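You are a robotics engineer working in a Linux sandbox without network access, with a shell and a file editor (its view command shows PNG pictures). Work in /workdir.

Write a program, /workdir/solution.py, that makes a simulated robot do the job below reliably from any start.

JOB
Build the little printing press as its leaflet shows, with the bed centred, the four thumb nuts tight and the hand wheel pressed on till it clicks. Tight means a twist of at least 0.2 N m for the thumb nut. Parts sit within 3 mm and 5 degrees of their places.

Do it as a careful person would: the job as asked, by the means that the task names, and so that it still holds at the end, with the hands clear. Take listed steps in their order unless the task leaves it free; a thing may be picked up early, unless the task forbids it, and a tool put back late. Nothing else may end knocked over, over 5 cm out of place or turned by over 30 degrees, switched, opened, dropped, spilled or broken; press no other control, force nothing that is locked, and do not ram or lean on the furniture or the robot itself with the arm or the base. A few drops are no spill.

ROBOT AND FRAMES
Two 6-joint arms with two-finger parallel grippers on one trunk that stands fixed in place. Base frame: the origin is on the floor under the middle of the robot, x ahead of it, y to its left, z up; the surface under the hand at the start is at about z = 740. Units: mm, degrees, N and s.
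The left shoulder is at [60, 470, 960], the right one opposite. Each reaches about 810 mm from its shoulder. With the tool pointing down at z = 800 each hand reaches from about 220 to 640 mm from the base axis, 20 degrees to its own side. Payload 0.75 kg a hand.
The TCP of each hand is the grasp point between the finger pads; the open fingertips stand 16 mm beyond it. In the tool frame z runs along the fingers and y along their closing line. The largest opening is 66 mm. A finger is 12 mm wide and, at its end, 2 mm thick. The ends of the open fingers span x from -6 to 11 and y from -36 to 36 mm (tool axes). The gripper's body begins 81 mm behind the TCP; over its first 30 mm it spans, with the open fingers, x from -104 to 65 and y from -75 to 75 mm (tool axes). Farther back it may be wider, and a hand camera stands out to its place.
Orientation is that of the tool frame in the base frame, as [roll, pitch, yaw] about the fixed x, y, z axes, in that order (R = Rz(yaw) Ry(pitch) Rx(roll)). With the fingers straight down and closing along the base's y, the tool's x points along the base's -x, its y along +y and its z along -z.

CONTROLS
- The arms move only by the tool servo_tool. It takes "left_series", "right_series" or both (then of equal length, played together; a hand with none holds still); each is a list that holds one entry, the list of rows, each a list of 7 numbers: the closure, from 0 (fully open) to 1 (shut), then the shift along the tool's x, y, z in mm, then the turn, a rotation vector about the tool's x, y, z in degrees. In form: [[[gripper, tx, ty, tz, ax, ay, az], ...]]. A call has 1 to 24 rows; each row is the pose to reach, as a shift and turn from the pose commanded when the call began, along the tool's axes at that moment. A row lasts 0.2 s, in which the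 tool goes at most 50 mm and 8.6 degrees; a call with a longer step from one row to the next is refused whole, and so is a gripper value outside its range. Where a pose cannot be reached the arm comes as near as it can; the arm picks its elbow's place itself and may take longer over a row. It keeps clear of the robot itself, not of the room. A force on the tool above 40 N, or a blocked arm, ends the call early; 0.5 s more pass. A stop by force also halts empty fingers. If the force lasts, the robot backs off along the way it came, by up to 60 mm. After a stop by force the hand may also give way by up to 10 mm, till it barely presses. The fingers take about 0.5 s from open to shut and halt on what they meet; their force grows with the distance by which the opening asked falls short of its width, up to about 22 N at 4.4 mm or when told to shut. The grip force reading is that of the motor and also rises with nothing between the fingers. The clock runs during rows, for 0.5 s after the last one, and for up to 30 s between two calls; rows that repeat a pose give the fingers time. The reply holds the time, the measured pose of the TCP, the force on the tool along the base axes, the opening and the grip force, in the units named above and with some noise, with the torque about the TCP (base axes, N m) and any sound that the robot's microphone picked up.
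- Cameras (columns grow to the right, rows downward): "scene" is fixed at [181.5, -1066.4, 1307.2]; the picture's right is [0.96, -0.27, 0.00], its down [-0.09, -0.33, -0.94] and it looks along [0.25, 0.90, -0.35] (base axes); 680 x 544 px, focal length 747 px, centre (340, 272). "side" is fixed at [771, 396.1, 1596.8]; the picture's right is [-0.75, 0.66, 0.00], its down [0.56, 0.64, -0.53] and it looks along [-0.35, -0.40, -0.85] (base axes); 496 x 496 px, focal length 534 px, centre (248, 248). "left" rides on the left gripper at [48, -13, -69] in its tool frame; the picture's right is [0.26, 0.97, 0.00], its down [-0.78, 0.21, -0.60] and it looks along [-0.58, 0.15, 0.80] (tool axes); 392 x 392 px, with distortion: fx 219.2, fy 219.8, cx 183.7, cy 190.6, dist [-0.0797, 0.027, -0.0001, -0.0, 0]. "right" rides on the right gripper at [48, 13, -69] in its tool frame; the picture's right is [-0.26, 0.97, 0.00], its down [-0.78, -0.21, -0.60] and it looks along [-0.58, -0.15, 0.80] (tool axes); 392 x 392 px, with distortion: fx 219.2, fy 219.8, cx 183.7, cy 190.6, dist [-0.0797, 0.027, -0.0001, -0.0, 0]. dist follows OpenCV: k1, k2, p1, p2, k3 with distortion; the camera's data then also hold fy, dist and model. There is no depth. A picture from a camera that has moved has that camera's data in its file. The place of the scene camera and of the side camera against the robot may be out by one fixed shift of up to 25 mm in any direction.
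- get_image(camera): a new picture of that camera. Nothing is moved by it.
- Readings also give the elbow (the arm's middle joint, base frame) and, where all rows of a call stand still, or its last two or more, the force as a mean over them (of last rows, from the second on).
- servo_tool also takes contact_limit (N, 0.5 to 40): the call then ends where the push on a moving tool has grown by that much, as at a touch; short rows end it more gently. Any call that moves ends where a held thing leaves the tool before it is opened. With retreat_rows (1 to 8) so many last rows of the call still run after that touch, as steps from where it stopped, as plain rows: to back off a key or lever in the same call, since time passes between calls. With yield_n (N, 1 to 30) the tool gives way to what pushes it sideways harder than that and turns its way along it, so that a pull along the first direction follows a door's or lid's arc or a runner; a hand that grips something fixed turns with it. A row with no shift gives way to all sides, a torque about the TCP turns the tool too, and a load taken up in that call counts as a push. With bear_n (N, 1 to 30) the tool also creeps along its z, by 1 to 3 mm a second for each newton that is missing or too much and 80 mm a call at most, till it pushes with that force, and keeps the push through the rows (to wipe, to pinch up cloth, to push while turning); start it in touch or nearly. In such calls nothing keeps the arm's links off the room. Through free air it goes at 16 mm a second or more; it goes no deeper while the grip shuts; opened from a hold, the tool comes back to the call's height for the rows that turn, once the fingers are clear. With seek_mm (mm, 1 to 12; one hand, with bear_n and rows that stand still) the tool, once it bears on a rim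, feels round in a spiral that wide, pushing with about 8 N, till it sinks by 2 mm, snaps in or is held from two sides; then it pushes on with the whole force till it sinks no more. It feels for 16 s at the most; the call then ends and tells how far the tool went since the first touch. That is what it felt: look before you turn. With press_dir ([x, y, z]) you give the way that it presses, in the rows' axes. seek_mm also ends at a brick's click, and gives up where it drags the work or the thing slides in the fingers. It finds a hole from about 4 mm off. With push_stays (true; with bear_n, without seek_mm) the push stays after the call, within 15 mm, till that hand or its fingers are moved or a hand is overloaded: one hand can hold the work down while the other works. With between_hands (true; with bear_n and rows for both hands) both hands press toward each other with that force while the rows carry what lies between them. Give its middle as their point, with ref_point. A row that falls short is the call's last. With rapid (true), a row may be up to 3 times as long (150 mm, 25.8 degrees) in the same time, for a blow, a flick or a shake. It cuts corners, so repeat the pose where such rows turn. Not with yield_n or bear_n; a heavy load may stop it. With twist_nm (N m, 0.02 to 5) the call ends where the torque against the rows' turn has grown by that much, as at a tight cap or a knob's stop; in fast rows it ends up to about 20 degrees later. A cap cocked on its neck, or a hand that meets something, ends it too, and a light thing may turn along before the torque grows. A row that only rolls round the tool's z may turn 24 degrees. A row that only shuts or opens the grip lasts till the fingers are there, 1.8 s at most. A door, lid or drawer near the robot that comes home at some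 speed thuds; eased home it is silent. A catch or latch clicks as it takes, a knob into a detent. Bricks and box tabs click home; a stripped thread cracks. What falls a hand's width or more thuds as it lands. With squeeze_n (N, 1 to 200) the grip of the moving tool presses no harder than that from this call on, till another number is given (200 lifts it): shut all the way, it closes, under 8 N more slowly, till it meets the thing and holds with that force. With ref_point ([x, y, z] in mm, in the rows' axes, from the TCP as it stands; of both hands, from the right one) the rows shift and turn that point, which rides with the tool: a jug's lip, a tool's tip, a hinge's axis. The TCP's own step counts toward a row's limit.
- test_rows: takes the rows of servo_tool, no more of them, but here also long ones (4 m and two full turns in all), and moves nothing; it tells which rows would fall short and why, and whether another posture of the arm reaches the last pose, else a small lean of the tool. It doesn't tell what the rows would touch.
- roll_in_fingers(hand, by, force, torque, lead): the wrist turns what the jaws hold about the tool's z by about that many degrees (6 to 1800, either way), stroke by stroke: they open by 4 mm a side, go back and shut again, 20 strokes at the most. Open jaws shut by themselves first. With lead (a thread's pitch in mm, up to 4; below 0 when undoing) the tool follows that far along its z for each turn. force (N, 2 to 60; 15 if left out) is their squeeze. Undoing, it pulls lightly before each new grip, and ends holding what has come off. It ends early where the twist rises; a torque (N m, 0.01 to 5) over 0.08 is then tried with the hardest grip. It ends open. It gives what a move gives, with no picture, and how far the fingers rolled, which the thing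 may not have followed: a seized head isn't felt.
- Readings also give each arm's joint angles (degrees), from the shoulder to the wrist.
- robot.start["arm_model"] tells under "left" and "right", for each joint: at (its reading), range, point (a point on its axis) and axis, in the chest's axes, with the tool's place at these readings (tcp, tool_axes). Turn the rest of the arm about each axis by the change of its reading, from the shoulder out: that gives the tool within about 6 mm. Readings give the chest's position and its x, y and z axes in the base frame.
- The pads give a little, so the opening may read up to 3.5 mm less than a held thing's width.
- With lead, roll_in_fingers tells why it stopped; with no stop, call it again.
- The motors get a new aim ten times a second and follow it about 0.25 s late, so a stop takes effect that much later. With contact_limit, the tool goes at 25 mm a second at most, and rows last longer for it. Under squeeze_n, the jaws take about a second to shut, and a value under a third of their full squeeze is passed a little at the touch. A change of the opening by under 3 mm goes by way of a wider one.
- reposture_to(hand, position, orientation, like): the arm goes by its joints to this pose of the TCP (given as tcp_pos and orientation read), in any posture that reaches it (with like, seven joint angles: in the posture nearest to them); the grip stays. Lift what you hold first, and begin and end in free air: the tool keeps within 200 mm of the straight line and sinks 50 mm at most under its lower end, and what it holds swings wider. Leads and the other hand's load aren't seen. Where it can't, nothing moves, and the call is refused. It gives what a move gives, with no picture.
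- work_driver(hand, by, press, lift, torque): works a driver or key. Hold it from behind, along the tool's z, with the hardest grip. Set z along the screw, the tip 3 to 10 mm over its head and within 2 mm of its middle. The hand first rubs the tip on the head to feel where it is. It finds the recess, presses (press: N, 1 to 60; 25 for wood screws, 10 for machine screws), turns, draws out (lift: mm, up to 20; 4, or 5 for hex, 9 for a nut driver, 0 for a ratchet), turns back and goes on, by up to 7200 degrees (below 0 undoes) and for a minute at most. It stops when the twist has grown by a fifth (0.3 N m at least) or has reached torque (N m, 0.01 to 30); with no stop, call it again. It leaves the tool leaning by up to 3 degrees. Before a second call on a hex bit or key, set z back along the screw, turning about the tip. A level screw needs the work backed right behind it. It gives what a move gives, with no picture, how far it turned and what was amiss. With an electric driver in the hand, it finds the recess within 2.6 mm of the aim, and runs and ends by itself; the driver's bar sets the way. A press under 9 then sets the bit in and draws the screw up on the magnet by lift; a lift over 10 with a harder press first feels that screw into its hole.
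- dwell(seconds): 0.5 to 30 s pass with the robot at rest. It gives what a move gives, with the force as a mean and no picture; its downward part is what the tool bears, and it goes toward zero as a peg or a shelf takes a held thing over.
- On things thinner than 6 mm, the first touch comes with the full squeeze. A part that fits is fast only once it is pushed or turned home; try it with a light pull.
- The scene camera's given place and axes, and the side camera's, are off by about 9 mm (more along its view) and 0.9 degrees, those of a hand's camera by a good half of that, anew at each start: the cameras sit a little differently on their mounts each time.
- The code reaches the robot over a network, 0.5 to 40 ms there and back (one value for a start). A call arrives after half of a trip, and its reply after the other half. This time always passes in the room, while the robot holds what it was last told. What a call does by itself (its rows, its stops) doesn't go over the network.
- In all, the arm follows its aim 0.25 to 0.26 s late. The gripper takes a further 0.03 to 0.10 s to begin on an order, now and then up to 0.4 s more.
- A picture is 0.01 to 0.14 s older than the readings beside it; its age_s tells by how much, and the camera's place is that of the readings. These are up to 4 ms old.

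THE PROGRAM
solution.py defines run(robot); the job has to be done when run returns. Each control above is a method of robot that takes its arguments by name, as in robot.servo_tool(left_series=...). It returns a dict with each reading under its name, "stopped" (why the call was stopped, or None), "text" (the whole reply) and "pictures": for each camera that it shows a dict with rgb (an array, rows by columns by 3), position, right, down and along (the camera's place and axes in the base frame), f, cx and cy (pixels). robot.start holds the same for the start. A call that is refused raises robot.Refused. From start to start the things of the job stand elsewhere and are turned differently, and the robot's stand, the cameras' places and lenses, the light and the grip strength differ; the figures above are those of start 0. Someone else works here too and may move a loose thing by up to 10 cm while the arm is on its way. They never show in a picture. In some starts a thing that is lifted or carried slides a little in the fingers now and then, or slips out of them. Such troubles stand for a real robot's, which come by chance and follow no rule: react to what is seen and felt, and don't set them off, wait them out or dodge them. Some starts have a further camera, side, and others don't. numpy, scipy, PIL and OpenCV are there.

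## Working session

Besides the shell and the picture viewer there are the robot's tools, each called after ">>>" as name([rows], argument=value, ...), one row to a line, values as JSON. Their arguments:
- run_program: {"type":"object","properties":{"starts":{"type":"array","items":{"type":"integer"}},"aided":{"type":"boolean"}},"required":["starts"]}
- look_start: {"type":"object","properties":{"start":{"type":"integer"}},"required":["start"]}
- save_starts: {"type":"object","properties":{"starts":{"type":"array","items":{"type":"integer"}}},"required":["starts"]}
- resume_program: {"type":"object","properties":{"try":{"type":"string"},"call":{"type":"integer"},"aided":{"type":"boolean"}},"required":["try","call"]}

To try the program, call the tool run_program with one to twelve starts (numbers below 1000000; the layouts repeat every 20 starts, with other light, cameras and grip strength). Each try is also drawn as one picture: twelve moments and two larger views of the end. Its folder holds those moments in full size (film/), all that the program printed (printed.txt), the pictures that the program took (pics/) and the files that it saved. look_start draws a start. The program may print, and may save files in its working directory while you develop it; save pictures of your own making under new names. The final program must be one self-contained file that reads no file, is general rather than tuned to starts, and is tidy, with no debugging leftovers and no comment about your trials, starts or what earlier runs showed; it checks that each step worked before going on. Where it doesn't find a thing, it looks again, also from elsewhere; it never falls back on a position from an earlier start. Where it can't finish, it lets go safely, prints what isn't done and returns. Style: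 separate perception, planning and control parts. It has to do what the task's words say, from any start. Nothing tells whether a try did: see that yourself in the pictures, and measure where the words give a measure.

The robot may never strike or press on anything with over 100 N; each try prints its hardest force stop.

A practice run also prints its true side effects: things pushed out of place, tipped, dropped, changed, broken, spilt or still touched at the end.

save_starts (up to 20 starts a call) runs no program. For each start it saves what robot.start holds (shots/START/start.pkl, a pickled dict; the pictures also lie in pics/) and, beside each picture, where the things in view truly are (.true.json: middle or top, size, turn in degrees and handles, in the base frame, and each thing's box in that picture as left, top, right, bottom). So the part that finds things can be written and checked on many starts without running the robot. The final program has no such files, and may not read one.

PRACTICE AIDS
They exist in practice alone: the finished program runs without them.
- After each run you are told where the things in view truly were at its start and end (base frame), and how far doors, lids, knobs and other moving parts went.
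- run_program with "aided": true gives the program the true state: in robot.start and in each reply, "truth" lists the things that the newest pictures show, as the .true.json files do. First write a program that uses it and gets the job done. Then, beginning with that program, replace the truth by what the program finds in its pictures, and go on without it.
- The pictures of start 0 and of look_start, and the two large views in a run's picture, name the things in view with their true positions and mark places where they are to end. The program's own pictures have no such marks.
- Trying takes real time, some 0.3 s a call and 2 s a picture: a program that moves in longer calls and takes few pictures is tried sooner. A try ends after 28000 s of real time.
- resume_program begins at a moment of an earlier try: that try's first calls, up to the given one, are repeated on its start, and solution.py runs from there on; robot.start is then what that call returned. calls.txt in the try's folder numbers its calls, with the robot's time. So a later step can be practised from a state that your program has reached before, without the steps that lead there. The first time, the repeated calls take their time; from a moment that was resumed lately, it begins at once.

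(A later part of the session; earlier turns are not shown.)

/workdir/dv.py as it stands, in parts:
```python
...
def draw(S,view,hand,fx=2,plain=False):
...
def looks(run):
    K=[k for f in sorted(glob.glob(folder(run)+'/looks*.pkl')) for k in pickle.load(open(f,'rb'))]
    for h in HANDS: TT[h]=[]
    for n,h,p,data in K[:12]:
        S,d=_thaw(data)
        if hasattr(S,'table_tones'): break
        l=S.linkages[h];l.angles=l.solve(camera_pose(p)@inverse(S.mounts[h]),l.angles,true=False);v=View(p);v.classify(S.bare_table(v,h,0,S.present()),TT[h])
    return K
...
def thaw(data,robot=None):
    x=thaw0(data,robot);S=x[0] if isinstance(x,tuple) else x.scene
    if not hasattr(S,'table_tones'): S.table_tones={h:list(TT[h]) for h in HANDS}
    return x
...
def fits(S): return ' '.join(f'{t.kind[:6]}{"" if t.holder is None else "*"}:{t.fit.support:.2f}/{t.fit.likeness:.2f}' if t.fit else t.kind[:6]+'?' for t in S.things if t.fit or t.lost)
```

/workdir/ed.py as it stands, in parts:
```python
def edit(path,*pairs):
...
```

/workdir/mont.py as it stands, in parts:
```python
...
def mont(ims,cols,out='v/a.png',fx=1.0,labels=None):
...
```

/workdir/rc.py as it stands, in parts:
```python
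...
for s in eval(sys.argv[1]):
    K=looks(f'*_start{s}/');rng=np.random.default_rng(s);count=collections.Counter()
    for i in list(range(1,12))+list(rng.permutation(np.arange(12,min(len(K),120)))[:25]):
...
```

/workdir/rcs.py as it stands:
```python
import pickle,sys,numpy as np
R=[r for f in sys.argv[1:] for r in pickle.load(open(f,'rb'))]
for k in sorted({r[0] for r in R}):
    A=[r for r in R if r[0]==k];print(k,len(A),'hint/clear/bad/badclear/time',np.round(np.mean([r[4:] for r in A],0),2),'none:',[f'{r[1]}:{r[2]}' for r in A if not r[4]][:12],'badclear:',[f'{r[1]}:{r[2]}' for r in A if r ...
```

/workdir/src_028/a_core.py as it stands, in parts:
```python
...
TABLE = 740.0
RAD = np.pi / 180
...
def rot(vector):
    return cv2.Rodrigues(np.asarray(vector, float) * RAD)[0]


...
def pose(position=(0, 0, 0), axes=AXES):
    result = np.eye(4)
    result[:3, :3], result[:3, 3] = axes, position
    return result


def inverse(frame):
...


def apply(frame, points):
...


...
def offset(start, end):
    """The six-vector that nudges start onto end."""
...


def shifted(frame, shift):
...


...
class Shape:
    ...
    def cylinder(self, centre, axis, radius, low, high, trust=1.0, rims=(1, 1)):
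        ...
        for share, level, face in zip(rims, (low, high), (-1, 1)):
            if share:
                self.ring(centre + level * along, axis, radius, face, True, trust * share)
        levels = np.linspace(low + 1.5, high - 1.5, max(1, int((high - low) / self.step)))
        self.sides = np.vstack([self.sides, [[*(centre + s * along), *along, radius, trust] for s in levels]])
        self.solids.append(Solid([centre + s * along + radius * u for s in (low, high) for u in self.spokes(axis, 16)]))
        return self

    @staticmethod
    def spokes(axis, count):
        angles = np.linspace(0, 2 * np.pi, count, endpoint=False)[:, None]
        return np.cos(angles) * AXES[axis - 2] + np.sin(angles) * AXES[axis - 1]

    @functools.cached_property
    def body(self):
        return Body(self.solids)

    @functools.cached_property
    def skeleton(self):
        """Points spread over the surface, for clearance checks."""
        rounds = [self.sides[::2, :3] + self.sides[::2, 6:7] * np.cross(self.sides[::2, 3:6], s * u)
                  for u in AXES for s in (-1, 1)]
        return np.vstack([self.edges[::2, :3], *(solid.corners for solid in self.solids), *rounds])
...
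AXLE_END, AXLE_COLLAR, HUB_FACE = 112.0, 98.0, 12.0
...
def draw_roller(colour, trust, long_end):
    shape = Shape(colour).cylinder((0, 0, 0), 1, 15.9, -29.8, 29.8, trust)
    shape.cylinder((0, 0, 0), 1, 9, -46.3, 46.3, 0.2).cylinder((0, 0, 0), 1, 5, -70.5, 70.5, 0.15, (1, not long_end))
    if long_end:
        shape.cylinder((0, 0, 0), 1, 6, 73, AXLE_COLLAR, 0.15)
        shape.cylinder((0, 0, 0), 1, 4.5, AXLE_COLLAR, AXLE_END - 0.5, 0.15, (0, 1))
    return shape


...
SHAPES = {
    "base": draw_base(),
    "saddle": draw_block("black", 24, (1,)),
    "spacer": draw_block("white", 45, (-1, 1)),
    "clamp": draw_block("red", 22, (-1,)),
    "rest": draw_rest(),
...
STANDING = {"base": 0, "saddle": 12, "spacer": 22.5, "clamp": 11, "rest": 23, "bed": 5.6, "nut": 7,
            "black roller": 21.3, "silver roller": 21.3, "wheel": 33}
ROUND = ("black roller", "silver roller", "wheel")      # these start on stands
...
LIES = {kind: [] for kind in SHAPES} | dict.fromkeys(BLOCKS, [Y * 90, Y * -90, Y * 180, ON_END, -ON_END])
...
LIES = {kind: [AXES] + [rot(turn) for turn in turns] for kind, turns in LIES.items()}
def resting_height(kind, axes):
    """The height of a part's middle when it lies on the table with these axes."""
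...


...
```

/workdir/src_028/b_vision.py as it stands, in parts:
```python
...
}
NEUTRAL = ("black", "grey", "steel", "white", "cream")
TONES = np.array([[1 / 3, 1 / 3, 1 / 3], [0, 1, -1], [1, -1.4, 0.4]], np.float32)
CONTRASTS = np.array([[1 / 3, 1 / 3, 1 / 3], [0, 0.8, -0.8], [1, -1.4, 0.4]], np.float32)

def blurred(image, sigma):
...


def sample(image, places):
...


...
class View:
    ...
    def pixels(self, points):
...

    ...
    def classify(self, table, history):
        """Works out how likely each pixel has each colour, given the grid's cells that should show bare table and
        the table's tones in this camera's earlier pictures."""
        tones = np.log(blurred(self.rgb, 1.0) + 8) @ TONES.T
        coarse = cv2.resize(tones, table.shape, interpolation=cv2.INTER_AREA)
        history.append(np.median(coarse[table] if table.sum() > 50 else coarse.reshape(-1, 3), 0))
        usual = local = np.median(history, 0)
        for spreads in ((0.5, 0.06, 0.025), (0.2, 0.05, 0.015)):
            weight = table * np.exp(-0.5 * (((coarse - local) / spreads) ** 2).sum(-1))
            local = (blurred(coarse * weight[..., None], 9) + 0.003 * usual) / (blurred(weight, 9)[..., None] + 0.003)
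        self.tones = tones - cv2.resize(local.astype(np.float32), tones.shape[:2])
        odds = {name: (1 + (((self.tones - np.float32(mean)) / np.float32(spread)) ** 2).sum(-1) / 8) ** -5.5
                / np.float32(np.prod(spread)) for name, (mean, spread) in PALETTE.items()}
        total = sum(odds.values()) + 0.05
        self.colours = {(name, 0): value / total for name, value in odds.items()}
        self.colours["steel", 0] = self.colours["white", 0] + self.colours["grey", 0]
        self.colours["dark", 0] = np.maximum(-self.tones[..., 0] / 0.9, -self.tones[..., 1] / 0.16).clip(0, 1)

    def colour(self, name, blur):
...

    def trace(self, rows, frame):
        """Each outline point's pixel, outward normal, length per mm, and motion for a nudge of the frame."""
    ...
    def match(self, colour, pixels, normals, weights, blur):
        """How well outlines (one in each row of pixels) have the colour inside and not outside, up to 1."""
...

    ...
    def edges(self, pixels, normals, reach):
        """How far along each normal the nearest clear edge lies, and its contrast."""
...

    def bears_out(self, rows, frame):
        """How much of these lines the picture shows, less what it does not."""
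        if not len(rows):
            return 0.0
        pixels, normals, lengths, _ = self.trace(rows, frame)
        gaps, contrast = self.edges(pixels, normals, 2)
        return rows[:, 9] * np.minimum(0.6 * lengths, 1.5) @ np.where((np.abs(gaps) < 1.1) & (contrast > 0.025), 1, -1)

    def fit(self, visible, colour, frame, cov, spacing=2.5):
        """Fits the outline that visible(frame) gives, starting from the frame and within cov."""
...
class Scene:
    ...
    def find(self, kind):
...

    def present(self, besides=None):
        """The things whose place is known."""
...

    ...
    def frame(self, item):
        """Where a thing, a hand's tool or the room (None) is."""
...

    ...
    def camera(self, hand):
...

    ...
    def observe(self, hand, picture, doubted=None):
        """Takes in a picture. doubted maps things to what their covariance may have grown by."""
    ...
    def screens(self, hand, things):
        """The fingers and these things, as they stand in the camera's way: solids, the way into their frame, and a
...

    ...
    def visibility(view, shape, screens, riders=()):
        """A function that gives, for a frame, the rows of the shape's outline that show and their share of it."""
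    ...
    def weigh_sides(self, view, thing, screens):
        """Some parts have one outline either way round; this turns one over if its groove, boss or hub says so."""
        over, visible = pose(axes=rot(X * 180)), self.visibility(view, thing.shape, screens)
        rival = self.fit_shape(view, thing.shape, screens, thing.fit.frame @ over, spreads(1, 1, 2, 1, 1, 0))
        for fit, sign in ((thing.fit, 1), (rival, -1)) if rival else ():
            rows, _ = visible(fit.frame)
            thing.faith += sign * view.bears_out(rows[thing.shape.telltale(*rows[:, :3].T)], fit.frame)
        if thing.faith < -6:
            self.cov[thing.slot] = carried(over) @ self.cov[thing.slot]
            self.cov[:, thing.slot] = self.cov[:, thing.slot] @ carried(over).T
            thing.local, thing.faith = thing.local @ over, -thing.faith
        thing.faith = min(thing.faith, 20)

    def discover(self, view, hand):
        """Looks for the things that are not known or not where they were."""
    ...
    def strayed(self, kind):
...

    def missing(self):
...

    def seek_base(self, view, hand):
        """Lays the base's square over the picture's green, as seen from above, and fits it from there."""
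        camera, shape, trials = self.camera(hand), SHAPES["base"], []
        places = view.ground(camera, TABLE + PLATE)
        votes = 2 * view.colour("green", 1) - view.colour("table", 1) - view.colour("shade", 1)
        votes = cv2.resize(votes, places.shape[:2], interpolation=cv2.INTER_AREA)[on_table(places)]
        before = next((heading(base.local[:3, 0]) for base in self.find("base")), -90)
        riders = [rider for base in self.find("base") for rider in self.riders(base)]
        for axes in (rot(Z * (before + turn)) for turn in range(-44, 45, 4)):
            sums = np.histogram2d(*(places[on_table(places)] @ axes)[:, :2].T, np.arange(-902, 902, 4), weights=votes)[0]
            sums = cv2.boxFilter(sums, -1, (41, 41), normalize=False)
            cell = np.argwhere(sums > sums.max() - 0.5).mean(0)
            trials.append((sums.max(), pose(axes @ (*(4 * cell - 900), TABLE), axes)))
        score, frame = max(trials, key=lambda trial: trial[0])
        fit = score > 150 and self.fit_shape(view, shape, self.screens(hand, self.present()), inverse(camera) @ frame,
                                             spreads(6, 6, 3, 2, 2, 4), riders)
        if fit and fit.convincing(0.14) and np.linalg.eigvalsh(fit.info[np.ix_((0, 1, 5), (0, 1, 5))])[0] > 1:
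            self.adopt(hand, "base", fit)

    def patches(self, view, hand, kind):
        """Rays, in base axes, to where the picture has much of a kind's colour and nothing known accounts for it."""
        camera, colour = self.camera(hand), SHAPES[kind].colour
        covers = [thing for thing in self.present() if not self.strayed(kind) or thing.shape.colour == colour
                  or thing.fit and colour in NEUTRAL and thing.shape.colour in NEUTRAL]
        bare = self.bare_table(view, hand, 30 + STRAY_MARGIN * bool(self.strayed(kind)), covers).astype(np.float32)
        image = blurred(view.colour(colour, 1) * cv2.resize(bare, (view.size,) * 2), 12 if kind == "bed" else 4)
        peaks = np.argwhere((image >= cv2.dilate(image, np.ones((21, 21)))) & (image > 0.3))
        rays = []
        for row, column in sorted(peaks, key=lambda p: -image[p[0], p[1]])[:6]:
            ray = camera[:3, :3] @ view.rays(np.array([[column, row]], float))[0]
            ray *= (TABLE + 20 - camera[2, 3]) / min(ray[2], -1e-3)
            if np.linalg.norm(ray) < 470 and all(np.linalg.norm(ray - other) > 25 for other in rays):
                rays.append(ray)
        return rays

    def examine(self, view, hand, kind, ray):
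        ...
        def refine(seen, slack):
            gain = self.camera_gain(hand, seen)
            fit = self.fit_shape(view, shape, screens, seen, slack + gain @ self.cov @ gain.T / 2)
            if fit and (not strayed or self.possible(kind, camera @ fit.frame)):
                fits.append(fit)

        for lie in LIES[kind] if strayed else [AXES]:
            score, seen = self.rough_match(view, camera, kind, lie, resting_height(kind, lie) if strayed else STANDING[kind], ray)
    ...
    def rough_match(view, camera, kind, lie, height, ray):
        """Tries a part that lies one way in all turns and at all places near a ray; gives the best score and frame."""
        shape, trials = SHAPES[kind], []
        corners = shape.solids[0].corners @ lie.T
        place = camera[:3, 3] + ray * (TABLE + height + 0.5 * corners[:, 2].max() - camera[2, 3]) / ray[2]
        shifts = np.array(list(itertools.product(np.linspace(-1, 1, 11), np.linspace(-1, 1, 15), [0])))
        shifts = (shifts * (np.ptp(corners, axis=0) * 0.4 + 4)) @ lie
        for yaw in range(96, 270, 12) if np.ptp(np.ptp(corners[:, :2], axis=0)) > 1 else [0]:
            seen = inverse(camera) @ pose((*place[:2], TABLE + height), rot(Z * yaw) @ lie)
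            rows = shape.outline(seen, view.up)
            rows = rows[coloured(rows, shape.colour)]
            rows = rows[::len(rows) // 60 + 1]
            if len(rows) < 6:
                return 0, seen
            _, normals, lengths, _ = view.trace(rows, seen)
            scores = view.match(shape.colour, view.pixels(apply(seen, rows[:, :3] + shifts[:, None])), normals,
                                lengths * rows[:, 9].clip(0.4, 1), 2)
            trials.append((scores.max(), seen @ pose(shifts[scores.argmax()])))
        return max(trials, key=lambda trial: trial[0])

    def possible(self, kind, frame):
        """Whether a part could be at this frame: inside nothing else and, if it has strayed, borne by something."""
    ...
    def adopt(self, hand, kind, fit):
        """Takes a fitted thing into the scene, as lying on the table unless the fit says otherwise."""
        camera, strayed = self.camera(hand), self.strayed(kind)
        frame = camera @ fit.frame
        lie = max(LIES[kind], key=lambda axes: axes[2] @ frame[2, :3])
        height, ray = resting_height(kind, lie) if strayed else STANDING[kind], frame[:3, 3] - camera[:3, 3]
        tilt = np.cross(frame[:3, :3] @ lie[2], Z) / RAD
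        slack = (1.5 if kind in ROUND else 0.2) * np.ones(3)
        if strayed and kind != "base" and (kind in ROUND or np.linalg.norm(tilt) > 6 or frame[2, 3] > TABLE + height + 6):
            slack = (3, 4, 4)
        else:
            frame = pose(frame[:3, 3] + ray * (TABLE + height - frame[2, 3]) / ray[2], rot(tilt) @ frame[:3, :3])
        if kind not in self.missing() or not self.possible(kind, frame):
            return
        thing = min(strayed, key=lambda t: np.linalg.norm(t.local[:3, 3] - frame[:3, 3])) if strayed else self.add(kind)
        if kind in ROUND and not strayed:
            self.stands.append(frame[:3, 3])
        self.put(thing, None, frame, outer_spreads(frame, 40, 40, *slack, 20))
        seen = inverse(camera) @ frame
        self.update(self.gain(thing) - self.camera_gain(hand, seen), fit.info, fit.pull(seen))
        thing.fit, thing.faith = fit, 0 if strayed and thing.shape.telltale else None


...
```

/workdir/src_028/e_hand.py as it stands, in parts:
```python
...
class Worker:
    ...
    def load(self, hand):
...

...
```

```bash
cd /workdir && cat > rd.py <<'E'
"""rd.py "start:idx:kind ..." : what the stray detector makes of a thing"""
from dv import *
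ims=[];lab=[]
for x in sys.argv[1].split(';'):
    s,i,kind=x.split(':');K=looks(f'*_start{s}/');n,h,p,data=K[int(i)];S,d=thaw(data);v=S.observe(h,p,d)
    u=min([t for t in S.find(kind) if t.holder is None],key=lambda t:(not t.lost,not t.fit,np.linalg.norm(S.frame(t)[:3,3]-S.camera(h)[:3,3])));F=u.local.copy()
    print(x,F[:3,3],F[2,:3],u.fit and np.array(u.fit[3:])*[100,100,100,1,1])
    u.lost=True;u.fit=None;u.local=shifted(F,(0,900,0));S.hints=[];S.sought=None;S.missing=lambda:[kind]
    fs=S.fit_shape
    def fit_shape(*a):
        f=fs(*a)
        if f: G=S.camera(h)@f.frame;print('      ',G[:3,3],G[2,:3],G[:3,1],np.array(f[3:])*[100,100,100,1,1],S.possible(kind,G))
        return f
    S.fit_shape=fit_shape;S.discover(v,h)
    for t in S.hints: print('   hint',t.frame[:3,3],offset(F,t.frame),t.clear,round(t.score,2))
    if S.hints: u.local=max(S.hints,key=lambda t:t.score).frame
    ims.append(draw(S,v,h,1.5));lab.append(x)
mont.mont(ims,3,labels=lab)
E
python3 rd.py "115:8:silver roller;121:53:silver roller;123:8:silver roller;119:22:black roller;118:5:clamp;122:7:spacer"
```

```text
115:8:silver roller [ 688.1 -146.3  761. ] [-0.  0.  1.] [ 70.6  42.7 100.  118.1  12.5]
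       [ 689.2 -146.4  759.9] [0. 0. 1.] [-0. -1.  0.] [ 68.6  43.  100.  117.7  11.3] True
       [ 688.5 -146.8  760. ] [-0. -0.  1.] [ 0.1  1.  -0. ] [ 73.3  33.8  93.8 110.5  13.1] True
       [ 700.  -207.1  768. ] [-0.   0.1  1. ] [-0.  -1.   0.1] [40.  21.9 87.7 91.9  0.2] True
       [ 693.8 -209.2  739.1] [-0.  0.  1.] [0.2 1.  0. ] [ 47.2  16.7  96.6 106.8  -1.8] False
       [ 705.9 -141.2  743.8] [-0.  -0.1  1. ] [ 0.1 -1.  -0.1] [ 52.8  41.4 100.  109.3   1.4] False
       [717.4 -83.  750.3] [0.  0.1 1. ] [-0.   1.   0.1] [47.8 40.1 80.8 79.3  8. ] False
   hint [ 688.5 -146.8  760. ] [ -0.3   0.5  -1.   -0.1  -1.9 177.2] True 2.07
121:53:silver roller [ 676.3 -159.1  759.6] [ 0. -0.  1.] [ 77.4  39.9  83.5 147.9  26.8]
       [ 679.4 -155.9  755.6] [-0.  -0.1  1. ] [ 0.1 -1.  -0.1] [ 60.   39.2  85.4 152.7  12.4] True
       [ 676.2 -158.7  759.6] [0. 0. 1.] [0. 1. 0.] [ 73.7  36.9  88.7 144.3  22.4] True
       [ 687.  -253.3  737.6] [-0.  0.  1.] [-0.8 -0.6  0. ] [ 17.4   7.   39.8  99.8 -16.3] False
       [ 688.5 -218.1  766.9] [0.1 0.  1. ] [-0.  1.  0.] [ 46.   18.6  71.8 188.4   8.5] False
       [704.  110.8 763.4] [-0.  -0.2  1. ] [ 0.2 -0.9 -0.2] [ 37.3  35.7 100.   83.1  -6.7] True
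       [705.1 149.7 760.6] [ 0.  -0.2  1. ] [ 0.2  1.  -0.2] [ 54.2  41.4 100.   56.4  -1.9] True
       [706.3  87.3 764.7] [0. 0. 1.] [ 0. -1.  0.] [ 53.6  18.  100.   78.8   1.6] True
       [705.9  87.3 765. ] [-0. -0.  1.] [-0.  1. -0.] [ 53.8  26.1 100.   75.8   1.1] True
       [711.8 -14.9 765.7] [-0.  -0.2  1. ] [ 0.2 -1.  -0.2] [52.7 24.7 86.2 93.  -1.4] True
       [713.1 -16.6 764.4] [ 0.  -0.2  1. ] [ 0.1  1.  -0.2] [45.  22.1 98.8 89.4 -3. ] True
   hint [ 676.2 -158.7  759.6] [   0.1   -0.4    0.    -0.5   -1.  -180. ] True 2.11
   hint [705.1 149.7 760.6] [ -26.8 -309.     0.8   -0.6  -17.8  167. ] False 0.96
123:8:silver roller [ 680.8 -151.7  760.8] [ 0. -0.  1.] [ 80.3  41.6  92.4 109.3  16.9]
       [ 681.6 -151.7  759.3] [0. 0. 1.] [-0. -1.  0.] [ 77.1  42.8  92.8 108.9  15. ] True
       [ 681.4 -152.2  759.4] [-0. -0.  1.] [ 0.  1. -0.] [ 76.7  35.4 100.  117.6  16. ] True
       [ 684.5 -423.6  755.9] [-0.   0.2  1. ] [-0.2 -1.   0.2] [37.3 32.4 48.1 39.8 -0.7] True
       [ 698.3 -426.3  758.9] [-0.   0.1  1. ] [-0.8  0.6  0.1] [38.3 39.4 60.6 45.5 -7.9] True
       [722.6 -40.9 762.5] [-0.  -0.2  1. ] [ 0.1 -1.  -0.2] [45.  39.1 76.6 69.8 -3.2] False
       [729.  -25.7 759. ] [0.  0.1 1. ] [0.2 1.  0.1] [37.2 50.1 58.7 48.3 -3.9] False
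   hint [ 681.4 -152.2  759.4] [ -0.7   0.5  -1.4  -1.4  -3.4 178.2] True 2.12
119:22:black roller [ 620.9 -146.2  761.5] [0. 0. 1.] [ 89.9  40.3  93.9 190.2  42.5]
       [ 621.1 -145.2  773.1] [-0.  -0.1  1. ] [ 0.3 -0.9 -0.1] [ 70.7   7.7  96.1 201.4  15.1] True
118:5:clamp [381.6 319.5 751. ] [-0.  0.  1.] [ 99.3  70.3 100.  112.   52.1]
       [381.8 319.7 750.5] [-0.  0.  1.] [ 1.  -0.3  0. ] [ 99.3  69.1 100.  111.6  54.4] True
       [380.  319.  755.7] [-1.   0.  -0.1] [ 1.  -0.2  0. ] [ 90.8  70.5 100.  107.   62.6] True
       [378.6 318.6 758.9] [ 1.  -0.1  0.2] [ 1.  -0.2 -0.1] [ 97.7  68.9 100.  126.1  64.1] True
       [381.7 319.6 750.7] [ 0.  0. -1.] [ 1.  -0.3  0. ] [ 99.3  70.4 100.  105.4  44.8] True
       [346.9 313.7 766.7] [ 0.1  1.  -0.1] [-0.   0.1  1. ] [ 77.7  56.6 100.   78.2  10.8] False
       [345.  314.1 786.1] [-0.1 -1.   0.1] [ 0.1  0.  -1. ] [ 63.8  47.1 100.   87.4   6. ] True
   hint [378.6 318.6 758.9] [  1.6  -2.7   8.   -2.  -81.    2.8] True 2.67
122:7:spacer [ 441.1 -161.6  762.6] [ 0. -0.  1.] [ 97.1  69.8 100.  248.4 126.8]
       [ 441.  -161.3  762.9] [ 0. -0.  1.] [ 1.  -0.1 -0. ] [ 97.   71.6 100.  260.8 130.4] True
       [ 439.7 -177.5  749.6] [-1.  0.  0.] [ 1.  -0.1  0. ] [ 45.4  31.  100.  242.4 -13.6] True
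       [ 441.5 -152.1  758. ] [-0.2  1.  -0. ] [-0.1 -0.2  1. ] [ 85.2  65.3 100.  157.2  27.7] False
       [ 440.9 -161.3  763.1] [ 0. -0.  1.] [ 1.  -0.1 -0. ] [100.   83.7 100.  200.6 110.5] True
       [ 439.7 -177.3  749.5] [-1.  0. -0.] [ 1.  -0.1  0. ] [ 44.5  31.2 100.  241.8 -14.7] True
       [ 441.7 -151.7  758.4] [-0.2  1.  -0. ] [-0.1 -0.2  1. ] [ 83.3  65.2 100.  157.2  26.1] False
       [ 657.7 -164.7  758. ] [-0.  0.  1.] [-0. -1.  0.] [ 89.9  44.3  70.7 105.    6.5] True
       [ 685.8 -165.5  743.8] [-0.9  0.   0.3] [-0. -1.  0.] [ 83.   25.   95.4 109.2  16.5] False
       [ 670.5 -153.6  804.8] [0.1 1.  0.1] [0.2 0.  1. ] [ 55.4  39.6 100.  143.5  15.7] False
       [704.2 -67.1 756.1] [0.  0.1 1. ] [1.  0.1 0.1] [ 37.5  20.1 100.  117.2 -13.3] True
       [740.7 -49.3 760.5] [-1.   0.1  0.1] [-1.  -0.1  0.1] [ 58.   25.5 100.  125.8  23.4] False
       [642.6 -65.5 777.8] [0. 1. 0.] [0. 0. 1.] [ 40.6  27.  100.  154.9 -23.3] True
   hint [ 440.9 -161.3  763.1] [-0.2 -0.2  0.5 -0.4  0.1  0.2] True 2.84
   hint [ 441.  -161.3  762.9] [-0.3 -0.1  0.4 -0.1  0.3  0.2] True 2.69
   hint [ 657.7 -164.7  758. ] [-21.8 215.6  -4.4   0.9  -0.6 -84.7] True 2.34
```

View /workdir/v/a.png

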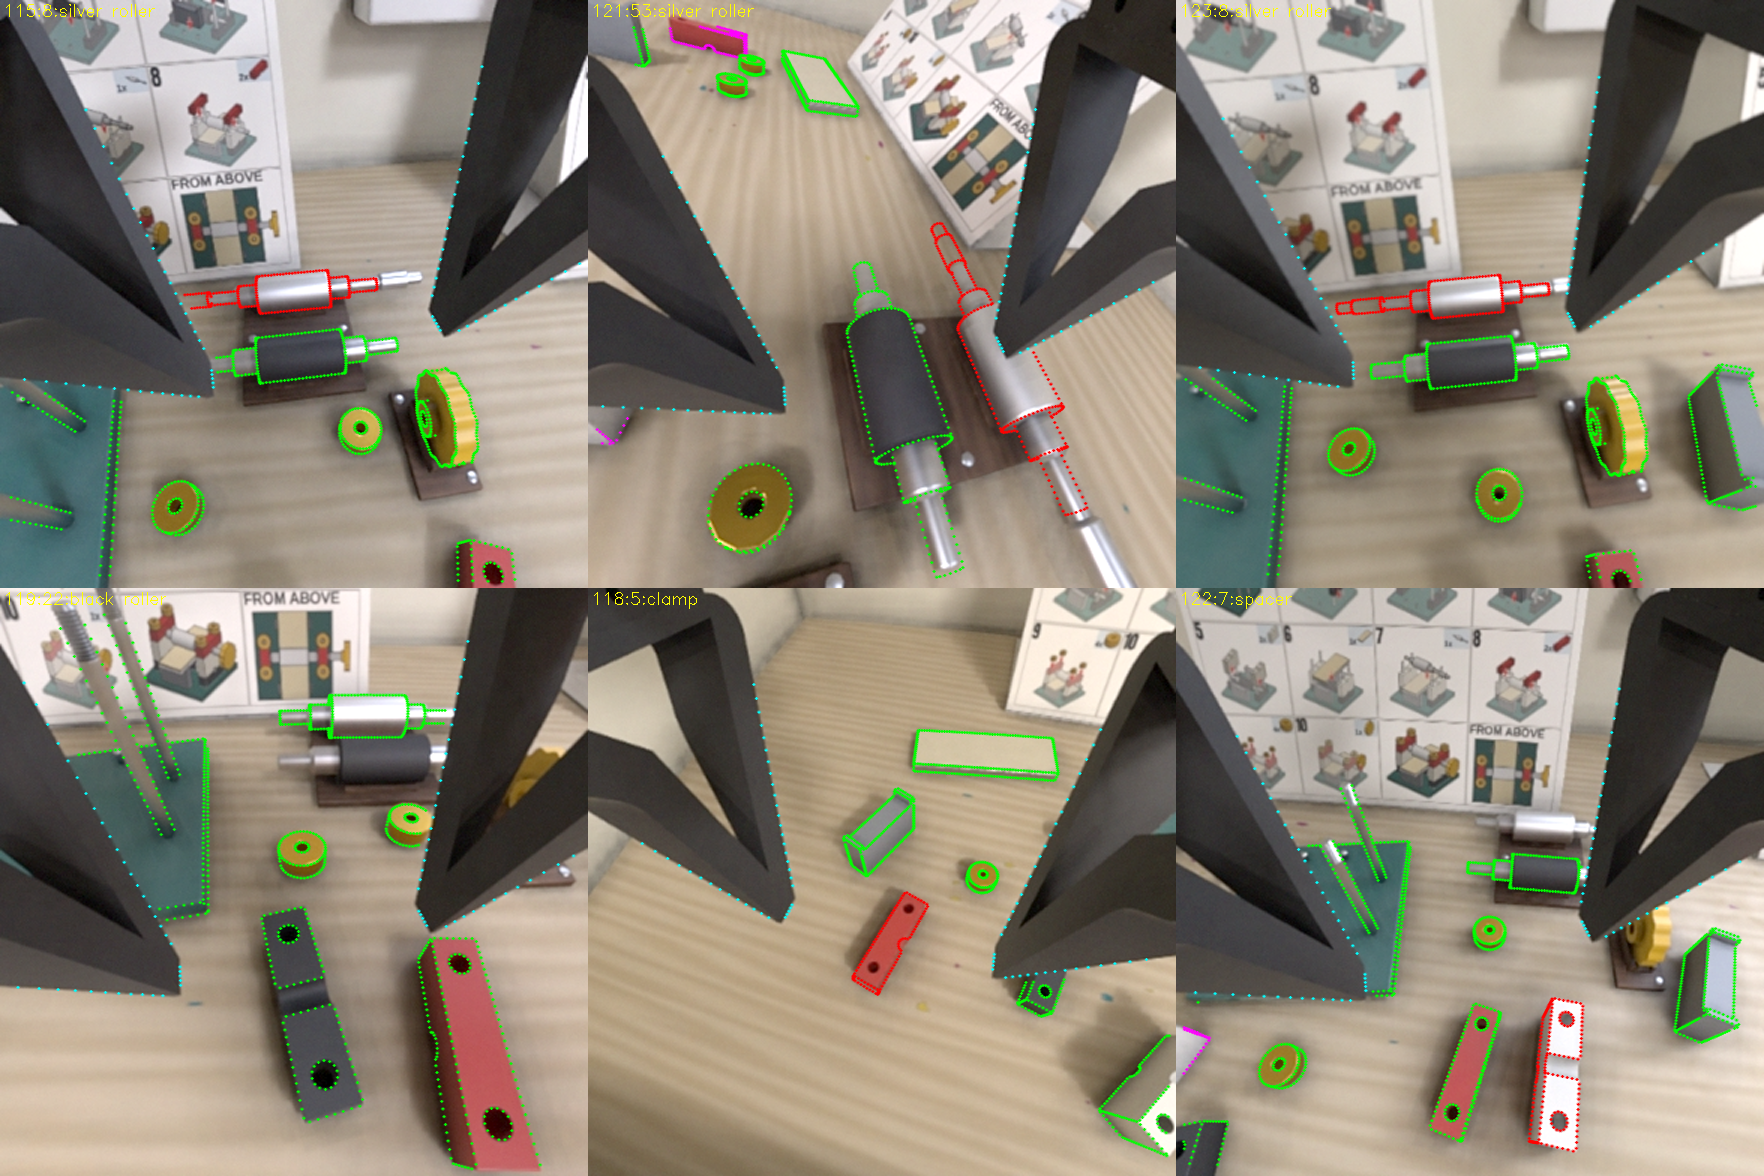

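```bash
cd /workdir && cat > z5.py <<'E'
from dv import *
out=[]
for s in eval(sys.argv[1]):
    K=looks(f'*_start{s}/')
    for i,(n,h,p,data) in enumerate(K):
        if h=='left': continue
        S,d=thaw(data)
        R=S.find('silver roller')
        if not R: continue
        t=R[0]
        if isinstance(t.holder,Thing): break
        seen=inverse(S.camera(h))@S.frame(t)
        if np.linalg.norm(seen[:3,3])>330: continue
        v=S.observe(h,p,d)
        if not t.fit: continue
        visible=S.visibility(v,t.shape,S.screens(h,S.present(t)));rec=[]
        for F in (t.fit.frame,t.fit.frame@pose(axes=rot(X*180))):
            rows,_=visible(F);rows=rows[rows[:,1]>74]
            if len(rows)<2: rec.append(None);continue
            px,nr,ln,_=v.trace(rows,F);g,c=v.edges(px,nr,2)
            ax=v.pixels(apply(F,rows[:,:3]*(0.3,1,0.3)))
            rec.append(dict(g=g,c=c,ln=ln,steel=sample(v.colour('steel',0),ax[None])[0],table=sample(v.colour('table',0)+v.colour('shade',0),ax[None])[0],rows=rows,m=v.match('steel',px[None],nr,ln,1)[0]))
        out.append((s,i,t.holder,np.linalg.norm(seen[:3,3]),t.fit.share,rec))
pickle.dump(out,open(sys.argv[2],'wb'))
E
(OMP_NUM_THREADS=1 timeout 560 python3 z5.py "range(114,120)" v/sa.pkl & OMP_NUM_THREADS=1 timeout 560 python3 z5.py "range(120,126)" v/sb.pkl; wait)
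python3 - <<'E'
import pickle,numpy as np
R=pickle.load(open('v/sa.pkl','rb'))+pickle.load(open('v/sb.pkl','rb'))
def f(r):
    if r is None: return ' '*34
    w=np.minimum(.6*r['ln'],1.5)
    return '%3d e%4.0f %4.0f st%.2f tb%.2f m%5.2f'%(len(w),w@np.where((abs(r['g'])<1.1)&(r['c']>.025),1,-1),w@np.where((abs(r['g'])<1.5)&(r['c']>.05),1,-1),r['steel'].mean(),r['table'].mean(),r['m'])
for s,i,h,d,sh,rec in R:
    if d<230: print(s,i,str(h)[0],round(d),round(sh,1),f(rec[0]),'|',f(rec[1]))
E
```

```text
114 43 N 187 0.9  15 e  -1   -1 st0.96 tb0.01 m 0.22 |  44 e   7   -8 st0.01 tb0.92 m-0.27
114 44 N 165 0.6  13 e -10    2 st0.87 tb0.05 m 0.04 |  41 e -14  -13 st0.07 tb0.73 m-0.10
114 45 N 160 0.6   9 e -13  -10 st0.90 tb0.02 m 0.06 |  37 e   1  -10 st0.01 tb0.94 m-0.18
114 107 N 138 0.9                                    |  41 e -11  -13 st0.02 tb0.89 m-0.01
114 108 N 118 0.9                                    |  40 e -10  -15 st0.02 tb0.91 m-0.01
114 109 r 98 0.8                                    |  39 e -16   -7 st0.07 tb0.81 m-0.19
114 110 r 98 0.8                                    |  39 e -19  -19 st0.10 tb0.81 m 0.01
114 111 r 98 0.8                                    |  39 e -13  -18 st0.09 tb0.78 m 0.01
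115 59 N 178 0.8  11 e   2    2 st0.93 tb0.01 m 0.33 |  44 e -13  -21 st0.00 tb0.95 m 0.00
115 60 N 159 0.6   8 e  -9   -9 st0.87 tb0.03 m 0.01 |  44 e -10  -17 st0.01 tb0.94 m 0.00
115 61 N 154 0.6  11 e  -2   -2 st0.89 tb0.05 m 0.22 |  44 e -10  -22 st0.01 tb0.94 m 0.00
115 113 N 132 0.9                                    |  41 e -19  -20 st0.01 tb0.91 m 0.00
115 114 N 112 0.8                                    |  41 e -18  -20 st0.02 tb0.93 m 0.00
115 115 r 91 0.8                                    |  38 e  -0   -9 st0.08 tb0.77 m-0.21
115 116 r 91 0.8                                    |  38 e -17  -19 st0.10 tb0.79 m 0.01
115 117 r 91 0.8                                    |  38 e -14  -17 st0.08 tb0.82 m 0.00
116 38 N 193 0.9  33 e   6    6 st0.74 tb0.22 m 0.26 |  44 e  -2    2 st0.58 tb0.27 m 0.03
116 39 N 168 0.6  15 e   2    4 st0.63 tb0.30 m 0.23 |  42 e   4    5 st0.81 tb0.08 m 0.10
116 40 N 161 0.6  13 e   2    4 st0.78 tb0.16 m 0.19 |  41 e   3    7 st0.52 tb0.31 m 0.03
116 75 N 142 0.9                                    |  40 e -14  -16 st0.04 tb0.81 m-0.10
116 76 N 122 0.9                                    |  40 e -15  -13 st0.17 tb0.65 m-0.05
116 77 r 102 0.8                                    |  39 e  -5   -7 st0.67 tb0.21 m 0.26
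116 78 r 103 0.8                                    |  39 e  -8  -18 st0.12 tb0.81 m 0.01
116 79 r 103 0.8                                    |  39 e -13  -15 st0.09 tb0.52 m 0.00
116 80 r 103 0.8                                    |  39 e -15  -11 st0.09 tb0.14 m 0.01
117 34 N 179 1.0  36 e   9   10 st0.73 tb0.15 m 0.24 |  44 e  -1  -13 st0.01 tb0.93 m 0.00
117 35 N 158 0.7   9 e  -4   -2 st0.64 tb0.29 m 0.15 |  44 e -18  -21 st0.01 tb0.90 m-0.16
117 36 N 153 0.6  13 e   2    4 st0.81 tb0.10 m 0.16 |  44 e  -2  -11 st0.01 tb0.93 m-0.02
117 79 N 129 0.9                                    |  41 e -18  -20 st0.02 tb0.92 m 0.01
117 80 N 109 0.9                                    |  41 e -20  -20 st0.02 tb0.89 m 0.00
117 81 r 88 0.8                                    |  38 e -12  -17 st0.06 tb0.80 m-0.13
117 82 r 87 0.8                                    |  38 e -11  -19 st0.15 tb0.74 m-0.08
117 83 r 88 0.8                                    |  38 e -15  -19 st0.10 tb0.81 m 0.01
118 39 N 167 0.9  11 e   4    4 st0.87 tb0.10 m 0.10 |  44 e -13  -20 st0.00 tb0.97 m 0.00
118 40 N 147 0.6   4 e  -3   -6 st0.68 tb0.24 m 0.00 |  41 e -11  -19 st0.00 tb0.96 m-0.00
118 41 N 139 0.6   3 e  -4   -4 st0.44 tb0.42 m 0.00 |  29 e -14  -16 st0.00 tb0.97 m-0.00
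118 80 N 124 0.8                                    |  41 e -20  -20 st0.01 tb0.94 m 0.00
118 81 N 101 0.8                                    |  40 e -20  -20 st0.03 tb0.91 m 0.00
118 82 r 80 0.8                                    |  37 e -10  -14 st0.08 tb0.78 m-0.05
118 83 r 80 0.8                                    |  37 e  -4  -19 st0.21 tb0.58 m-0.07
118 84 r 80 0.8                                    |  37 e  -9  -15 st0.10 tb0.70 m 0.00
119 48 N 179 0.9  11 e  -1   -1 st0.93 tb0.02 m 0.16 |  44 e  -5  -17 st0.00 tb0.90 m 0.00
119 49 N 156 0.6   7 e  -2   -2 st0.80 tb0.07 m 0.07 |  41 e  -8  -18 st0.00 tb0.94 m-0.09
119 50 N 150 0.6   7 e -10   -4 st0.87 tb0.06 m 0.12 |  42 e  -0  -20 st0.00 tb0.97 m-0.00
119 92 N 127 0.8                                    |  41 e -20  -20 st0.01 tb0.95 m 0.00
119 93 N 107 0.8                                    |  40 e -20  -20 st0.02 tb0.92 m 0.00
119 94 r 87 0.8                                    |  39 e -11   -9 st0.09 tb0.81 m-0.20
119 95 r 85 0.8                                    |  39 e -20  -20 st0.11 tb0.79 m 0.01
119 96 r 85 0.8                                    |  39 e -19  -19 st0.09 tb0.83 m 0.00
120 49 N 178 0.8   9 e   2    2 st0.84 tb0.08 m 0.20 |  44 e  -7  -21 st0.00 tb0.95 m 0.00
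120 50 N 156 0.6   3 e  -4   -4 st0.52 tb0.24 m-0.00 |  44 e  -1  -20 st0.00 tb0.93 m-0.00
120 51 N 153 0.6   7 e   2    2 st0.75 tb0.12 m 0.20 |  44 e -15  -22 st0.01 tb0.94 m 0.00
120 98 N 128 0.8                                    |  43 e -20  -21 st0.01 tb0.92 m 0.00
120 99 N 108 0.8                                    |  41 e -15  -21 st0.03 tb0.91 m 0.00
120 101 r 88 0.8                                    |  39 e -19  -20 st0.11 tb0.79 m 0.01
120 102 r 89 0.8                                    |  39 e -13  -19 st0.09 tb0.80 m 0.00
121 53 N 186 0.8  17 e   2   -1 st0.86 tb0.08 m 0.10 |  44 e -16  -20 st0.01 tb0.95 m 0.00
121 54 N 163 0.6  11 e -13  -13 st0.92 tb0.02 m 0.19 |  36 e  -9  -10 st0.00 tb0.96 m-0.01
121 55 N 157 0.6   9 e -10  -10 st0.88 tb0.04 m 0.20 |  34 e -17  -17 st0.00 tb0.96 m-0.00
121 89 N 138 0.8                                    |  42 e -19  -20 st0.01 tb0.95 m 0.00
121 90 N 118 0.8                                    |  40 e -19  -19 st0.02 tb0.90 m 0.00
121 91 r 97 0.8                                    |  39 e  -7   -7 st0.06 tb0.80 m-0.27
121 92 r 97 0.8                                    |  39 e -18  -19 st0.08 tb0.78 m 0.01
121 93 r 97 0.8                                    |  39 e -13  -19 st0.09 tb0.82 m 0.01
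122 61 N 182 0.8  15 e -12    2 st0.77 tb0.15 m 0.20 |  43 e -20  -19 st0.00 tb0.98 m 0.00
122 62 N 159 0.6  10 e  -9  -12 st0.77 tb0.15 m 0.21 |  37 e  -8  -14 st0.00 tb0.93 m-0.00
122 63 N 154 0.6  11 e -14  -14 st0.87 tb0.04 m 0.33 |  34 e -18  -18 st0.00 tb0.97 m-0.00
122 136 N 138 0.8                                    |  42 e -20  -20 st0.01 tb0.94 m 0.00
122 137 N 117 0.8                                    |  40 e -19  -19 st0.02 tb0.92 m 0.00
122 139 r 96 0.8                                    |  39 e -17  -20 st0.06 tb0.86 m 0.00
122 140 r 96 0.8                                    |  39 e -15  -20 st0.04 tb0.88 m 0.00
123 33 N 189 0.9  34 e   1    2 st0.98 tb0.01 m 0.14 |  44 e   4  -13 st0.00 tb0.95 m-0.00
123 34 N 161 0.6  15 e   2   -1 st0.94 tb0.02 m 0.08 |  37 e  -3  -12 st0.00 tb0.96 m-0.01
123 35 N 157 0.6  15 e   2    2 st0.94 tb0.02 m 0.10 |  32 e -16  -16 st0.00 tb0.97 m 0.00
123 86 N 141 0.9                                    |  41 e -18  -18 st0.01 tb0.93 m 0.00
123 87 N 120 0.9                                    |  41 e -18  -18 st0.01 tb0.92 m 0.00
123 88 r 102 0.8                                    |  39 e  -8  -10 st0.06 tb0.82 m-0.02
123 89 r 102 0.8                                    |  39 e -15  -16 st0.09 tb0.79 m-0.00
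123 90 r 102 0.8                                    |  39 e -15  -15 st0.06 tb0.44 m 0.00
124 38 N 180 0.8  15 e   2    2 st0.70 tb0.22 m 0.20 |  44 e  -9  -20 st0.02 tb0.92 m 0.00
124 40 N 154 0.6  10 e -12  -12 st0.90 tb0.04 m 0.23 |  39 e -18  -20 st0.00 tb0.98 m 0.00
124 86 N 138 0.8                                    |  42 e -20  -20 st0.02 tb0.93 m 0.00
124 87 N 114 0.8                                    |  40 e -18  -20 st0.04 tb0.89 m 0.00
124 88 r 91 0.8                                    |  39 e  -6  -16 st0.12 tb0.79 m-0.06
124 89 r 91 0.8                                    |  39 e -15  -19 st0.15 tb0.76 m 0.03
124 90 r 91 0.8                                    |  39 e -15  -17 st0.09 tb0.52 m 0.00
125 56 N 175 0.9  15 e  -1   -1 st0.88 tb0.05 m 0.20 |  44 e   1  -13 st0.01 tb0.90 m-0.14
125 57 N 156 0.6  10 e   0    0 st0.75 tb0.18 m 0.14 |  44 e  -6   -9 st0.01 tb0.92 m-0.27
125 58 N 150 0.6   9 e  -2   -2 st0.88 tb0.07 m 0.16 |  43 e   0  -18 st0.00 tb0.95 m-0.09
125 94 N 126 0.8                                    |  40 e -19  -20 st0.01 tb0.90 m 0.00
125 95 N 105 0.8                                    |  40 e -20  -20 st0.02 tb0.90 m 0.00
125 96 r 85 0.8                                    |  39 e -10  -11 st0.07 tb0.80 m-0.20
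125 97 r 85 0.8                                    |  39 e -11  -13 st0.11 tb0.73 m-0.09
125 98 r 85 0.8                                    |  39 e -15  -17 st0.10 tb0.80 m 0.00
```

```bash
cd /workdir && cat ed.py && cat > e_.py <<'E'
from ed import edit
edit('src/a_core.py',
('''        shape.cylinder((0, 0, 0), 1, 4.5, AXLE_COLLAR, AXLE_END - 0.5, 0.15, (0, 1))
''','''        shape.cylinder((0, 0, 0), 1, 4.5, AXLE_COLLAR, AXLE_END - 0.5, 0.15, (0, 1))
        shape.telltale = lambda x, y, z: y > 74
'''),
('''@functools.cache
def symmetries(kind):''','''def off_table(kind, frame):
    """How far a part is above its nearest way of lying on the table, and the turn that would lay it so."""
    lie = max(LIES[kind], key=lambda axes: axes[2] @ frame[2, :3])
    return frame[2, 3] - TABLE - resting_height(kind, lie), np.cross(frame[:3, :3] @ lie[2], Z) / RAD


@functools.cache
def symmetries(kind):'''))
edit('src/b_vision.py',
('''NEUTRAL = ("black", "grey", "steel", "white", "cream")
''','''NEUTRAL = ("black", "grey", "steel", "white", "cream")
BROADLY = {"black": "drab", "grey": "drab"}         # sheen or shade can make the one look like the other
'''),
('''        self.colours["dark", 0]''','''        self.colours["drab", 0] = self.colours["black", 0] + self.colours["grey", 0]
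        self.colours["bare", 0] = self.colours["table", 0] + self.colours["shade", 0]
        self.colours["dark", 0]'''),
('''    def bears_out(self, rows, frame):
        """How much of these lines the picture shows, less what it does not."""
        if not len(rows):
            return 0.0
''','''    def bears_out(self, rows, colour, frame):
        """How much of these lines the picture shows, less what it does not."""
        if not len(rows):
            return 0.0
        if colour == "steel":       # a shiny axle has no reliable edges, but it cannot be where the table shows
            return -0.5 * (sample(self.colour("bare", 0), self.pixels(apply(frame, rows[None, :, :3] * Y))) ** 2).sum()
'''),
('''view.bears_out(rows[thing.shape.telltale(*rows[:, :3].T)], fit.frame)''','''view.bears_out(rows[thing.shape.telltale(*rows[:, :3].T)], thing.shape.colour, fit.frame)'''),
('''Some parts have one outline either way round; this turns one over if its groove, boss or hub says so.''','''Some parts look much the same either way round; this turns one over if its groove, boss or axle says so.'''),
('''2 * view.colour("green", 1) - view.colour("table", 1) - view.colour("shade", 1)''','''2 * view.colour("green", 1) - view.colour("bare", 1)'''),
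('''    def patches(self, view, hand, kind):''','''    def cue(self, kind):
        """The colour by which a kind is looked for."""
        colour = SHAPES[kind].colour
        return BROADLY.get(colour, colour) if self.strayed(kind) else colour

    def patches(self, view, hand, kind):'''),
('''image = blurred(view.colour(colour, 1) * cv2''','''image = blurred(view.colour(self.cue(kind), 1) * cv2'''),
('''                fits.append(fit)

''','''                lift, tilt = off_table(kind, camera @ fit.frame)
                flat = abs(lift) < 3.5 and np.linalg.norm(tilt) < 5
                fits.append(fit._replace(merit=fit.merit + 0.3 * flat * abs(fit.merit)))

'''),
('''    @staticmethod
    def rough_match(view, camera''','''    def rough_match(self, view, camera'''),
('''            scores = view.match(shape.colour, view.pixels''','''            scores = view.match(self.cue(kind), view.pixels'''),
(('''        lie = max(LIES[kind], key=lambda axes: axes[2] @ frame[2, :3])
        height, ray''','''        if kind not in self.missing() or not self.possible(kind, frame):'''),
'''        (lift, tilt), ray = off_table(kind, frame), frame[:3, 3] - camera[:3, 3]
        lift = lift if strayed else frame[2, 3] - TABLE - STANDING[kind]
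        slack = (1.5 if kind in ROUND else 0.2) * np.ones(3)
        if strayed and kind != "base" and (kind in ROUND or np.linalg.norm(tilt) > 6 or lift > 6):
            slack = (3, 4, 4)
        else:
            frame = pose(frame[:3, 3] - ray * lift / ray[2], rot(tilt) @ frame[:3, :3])
'''),
('''        thing.fit, thing.faith = fit, 0 if strayed and thing.shape.telltale else None''',
'''        thing.fit, thing.faith = fit, 0 if thing.shape.telltale and (strayed or kind == "silver roller") else None'''))
E
python3 e_.py && ./mk.sh t1.py && grep -n -A22 'def adopt' src/b_vision.py
K="saddle,rest,spacer,clamp,nut,bed,black roller,silver roller,wheel"
(OMP_NUM_THREADS=1 timeout 560 python3 rc.py "range(114,120)" "$K" v/r1a.pkl & OMP_NUM_THREADS=1 timeout 560 python3 rc.py "range(120,126)" "$K" v/r1b.pkl; wait); python3 rcs.py v/r1a.pkl v/r1b.pkl; python3 rd.py "105:15:saddle"
```

```text
def edit(path,*pairs):
    s=open(path).read()
    for a,b in pairs:
        if isinstance(a,tuple):
            i=s.index(a[0]);j=s.index(a[1],i) if a[1] else len(s);s=s[:i]+b+s[j:]
        else:
            assert a in s,(path,a)
            s=s.replace(a,b,1)
    open(path,'w').write(s)
655:    def adopt(self, hand, kind, fit):
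656-        """Takes a fitted thing into the scene, as lying on the table unless the fit says otherwise."""
657-        camera, strayed = self.camera(hand), self.strayed(kind)
658-        frame = camera @ fit.frame
659-        (lift, tilt), ray = off_table(kind, frame), frame[:3, 3] - camera[:3, 3]
660-        lift = lift if strayed else frame[2, 3] - TABLE - STANDING[kind]
661-        slack = (1.5 if kind in ROUND else 0.2) * np.ones(3)
662-        if strayed and kind != "base" and (kind in ROUND or np.linalg.norm(tilt) > 6 or lift > 6):
663-            slack = (3, 4, 4)
664-        else:
665-            frame = pose(frame[:3, 3] - ray * lift / ray[2], rot(tilt) @ frame[:3, :3])
666-        if kind not in self.missing() or not self.possible(kind, frame):
667-            return
668-        thing = min(strayed, key=lambda t: np.linalg.norm(t.local[:3, 3] - frame[:3, 3])) if strayed else self.add(kind)
669-        if kind in ROUND and not strayed:
670-            self.stands.append(frame[:3, 3])
671-        self.put(thing, None, frame, outer_spreads(frame, 40, 40, *slack, 20))
672-        seen = inverse(camera) @ frame
673-        self.update(self.gain(thing) - self.camera_gain(hand, seen), fit.info, fit.pull(seen))
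674-        thing.fit, thing.faith = fit, 0 if thing.shape.telltale and (strayed or kind == "silver roller") else None
675-
676-
677-def hidden(points, screens, extra=0.0):
bed 20 hint/clear/bad/badclear/time [1.  1.  0.  0.  0.1] none: [] badclear: []
black roller 14 hint/clear/bad/badclear/time [0.86 0.86 0.   0.   0.12] none: ['117:8', '123:8'] badclear: []
clamp 43 hint/clear/bad/badclear/time [1.   1.   0.   0.   0.44] none: [] badclear: []
nut 60 hint/clear/bad/badclear/time [1.   1.   0.05 0.02 0.15] none: [] badclear: ['119:7']
rest 41 hint/clear/bad/badclear/time [0.98 0.98 0.02 0.02 0.65] none: ['120:5'] badclear: ['116:10']
saddle 25 hint/clear/bad/badclear/time [1.   1.   0.04 0.   0.72] none: [] badclear: []
silver roller 16 hint/clear/bad/badclear/time [1.   1.   0.19 0.   0.54] none: [] badclear: []
spacer 31 hint/clear/bad/badclear/time [1.   1.   0.39 0.13 0.63] none: [] badclear: ['121:6', '122:7', '125:6']
wheel 31 hint/clear/bad/badclear/time [1.   1.   0.03 0.   0.24] none: [] badclear: []
105:15:saddle [307.6 192.5 752. ] [-0.  0.  1.] None
       [335.7 121.8 749.9] [-0.  0.  1.] [ 0.8 -0.6  0. ] [ 97.6  21.4 100.  125.4  76.9] True
       [336.2 122.6 747.4] [-1.  -0.1 -0. ] [ 0.8 -0.7 -0.1] [ 81.9  26.  100.  154.4  27.2] True
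       [331.4 131.3 762.2] [ 1.  -0.1 -0. ] [ 0.8 -0.6 -0.1] [ 79.5  16.5 100.  166.6  27.9] True
       [335.7 121.8 749.8] [ 0.  0. -1.] [ 0.8 -0.6  0. ] [ 95.9  22.8 100.  131.3  72.7] True
       [304.  159.8 772.7] [ 0.1  1.  -0.2] [-0.1  0.2  1. ] [ 64.2  15.2 100.  152.2  -0.6] False
       [309.1 148.9 761.8] [ 0.1 -0.9  0.3] [ 0.2 -0.3 -0.9] [ 70.3   3.9 100.  126.1  11. ] False
       [335.6 121.8 750. ] [-0.  0.  1.] [ 0.8 -0.6  0. ] [ 98.2  21.4 100.  125.4  77.3] True
       [331.6 127.6 759.3] [-1. -0.  0.] [ 0.7 -0.7 -0. ] [ 74.4  18.4 100.  164.5  23.9] True
       [335.7 123.4 748.4] [ 1.  -0.1  0. ] [ 0.8 -0.7 -0.1] [ 75.3  24.1 100.  155.1  24.1] True
       [335.8 121.7 749.7] [ 0.  0. -1.] [ 0.8 -0.6  0. ] [ 95.9  22.9 100.  131.2  72.6] True
       [302.5 160.4 765.2] [ 0.   1.  -0.3] [-0.2  0.2  1. ] [ 61.6  11.8 100.  116.6   6.8] False
       [305.  156.6 763.2] [ 0.1 -1.  -0.1] [-0.1 -0.  -1. ] [ 59.6  15.1 100.  179.1   9.6] False
       [415.8 375.3 755.4] [-1.  0.  0.] [-0.7 -0.7  0. ] [41.6 17.   9.4 26.7 -1.1] False
       [411.9 380.4 754.4] [ 1.  -0.  -0.1] [-0.5 -0.8 -0. ] [80.2 13.4  7.5 30.3  4.4] False
       [373.9 337.9 803.1] [-0.2  1.   0.2] [-0.3 -0.1  1. ] [34.2 11.2 25.6 34.7 -1.8] True
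       [368.  337.2 806. ] [-0.1 -1.  -0.1] [ 0.1  0.1 -1. ] [36.7  3.2 29.1 47.9 -3.9] False
```

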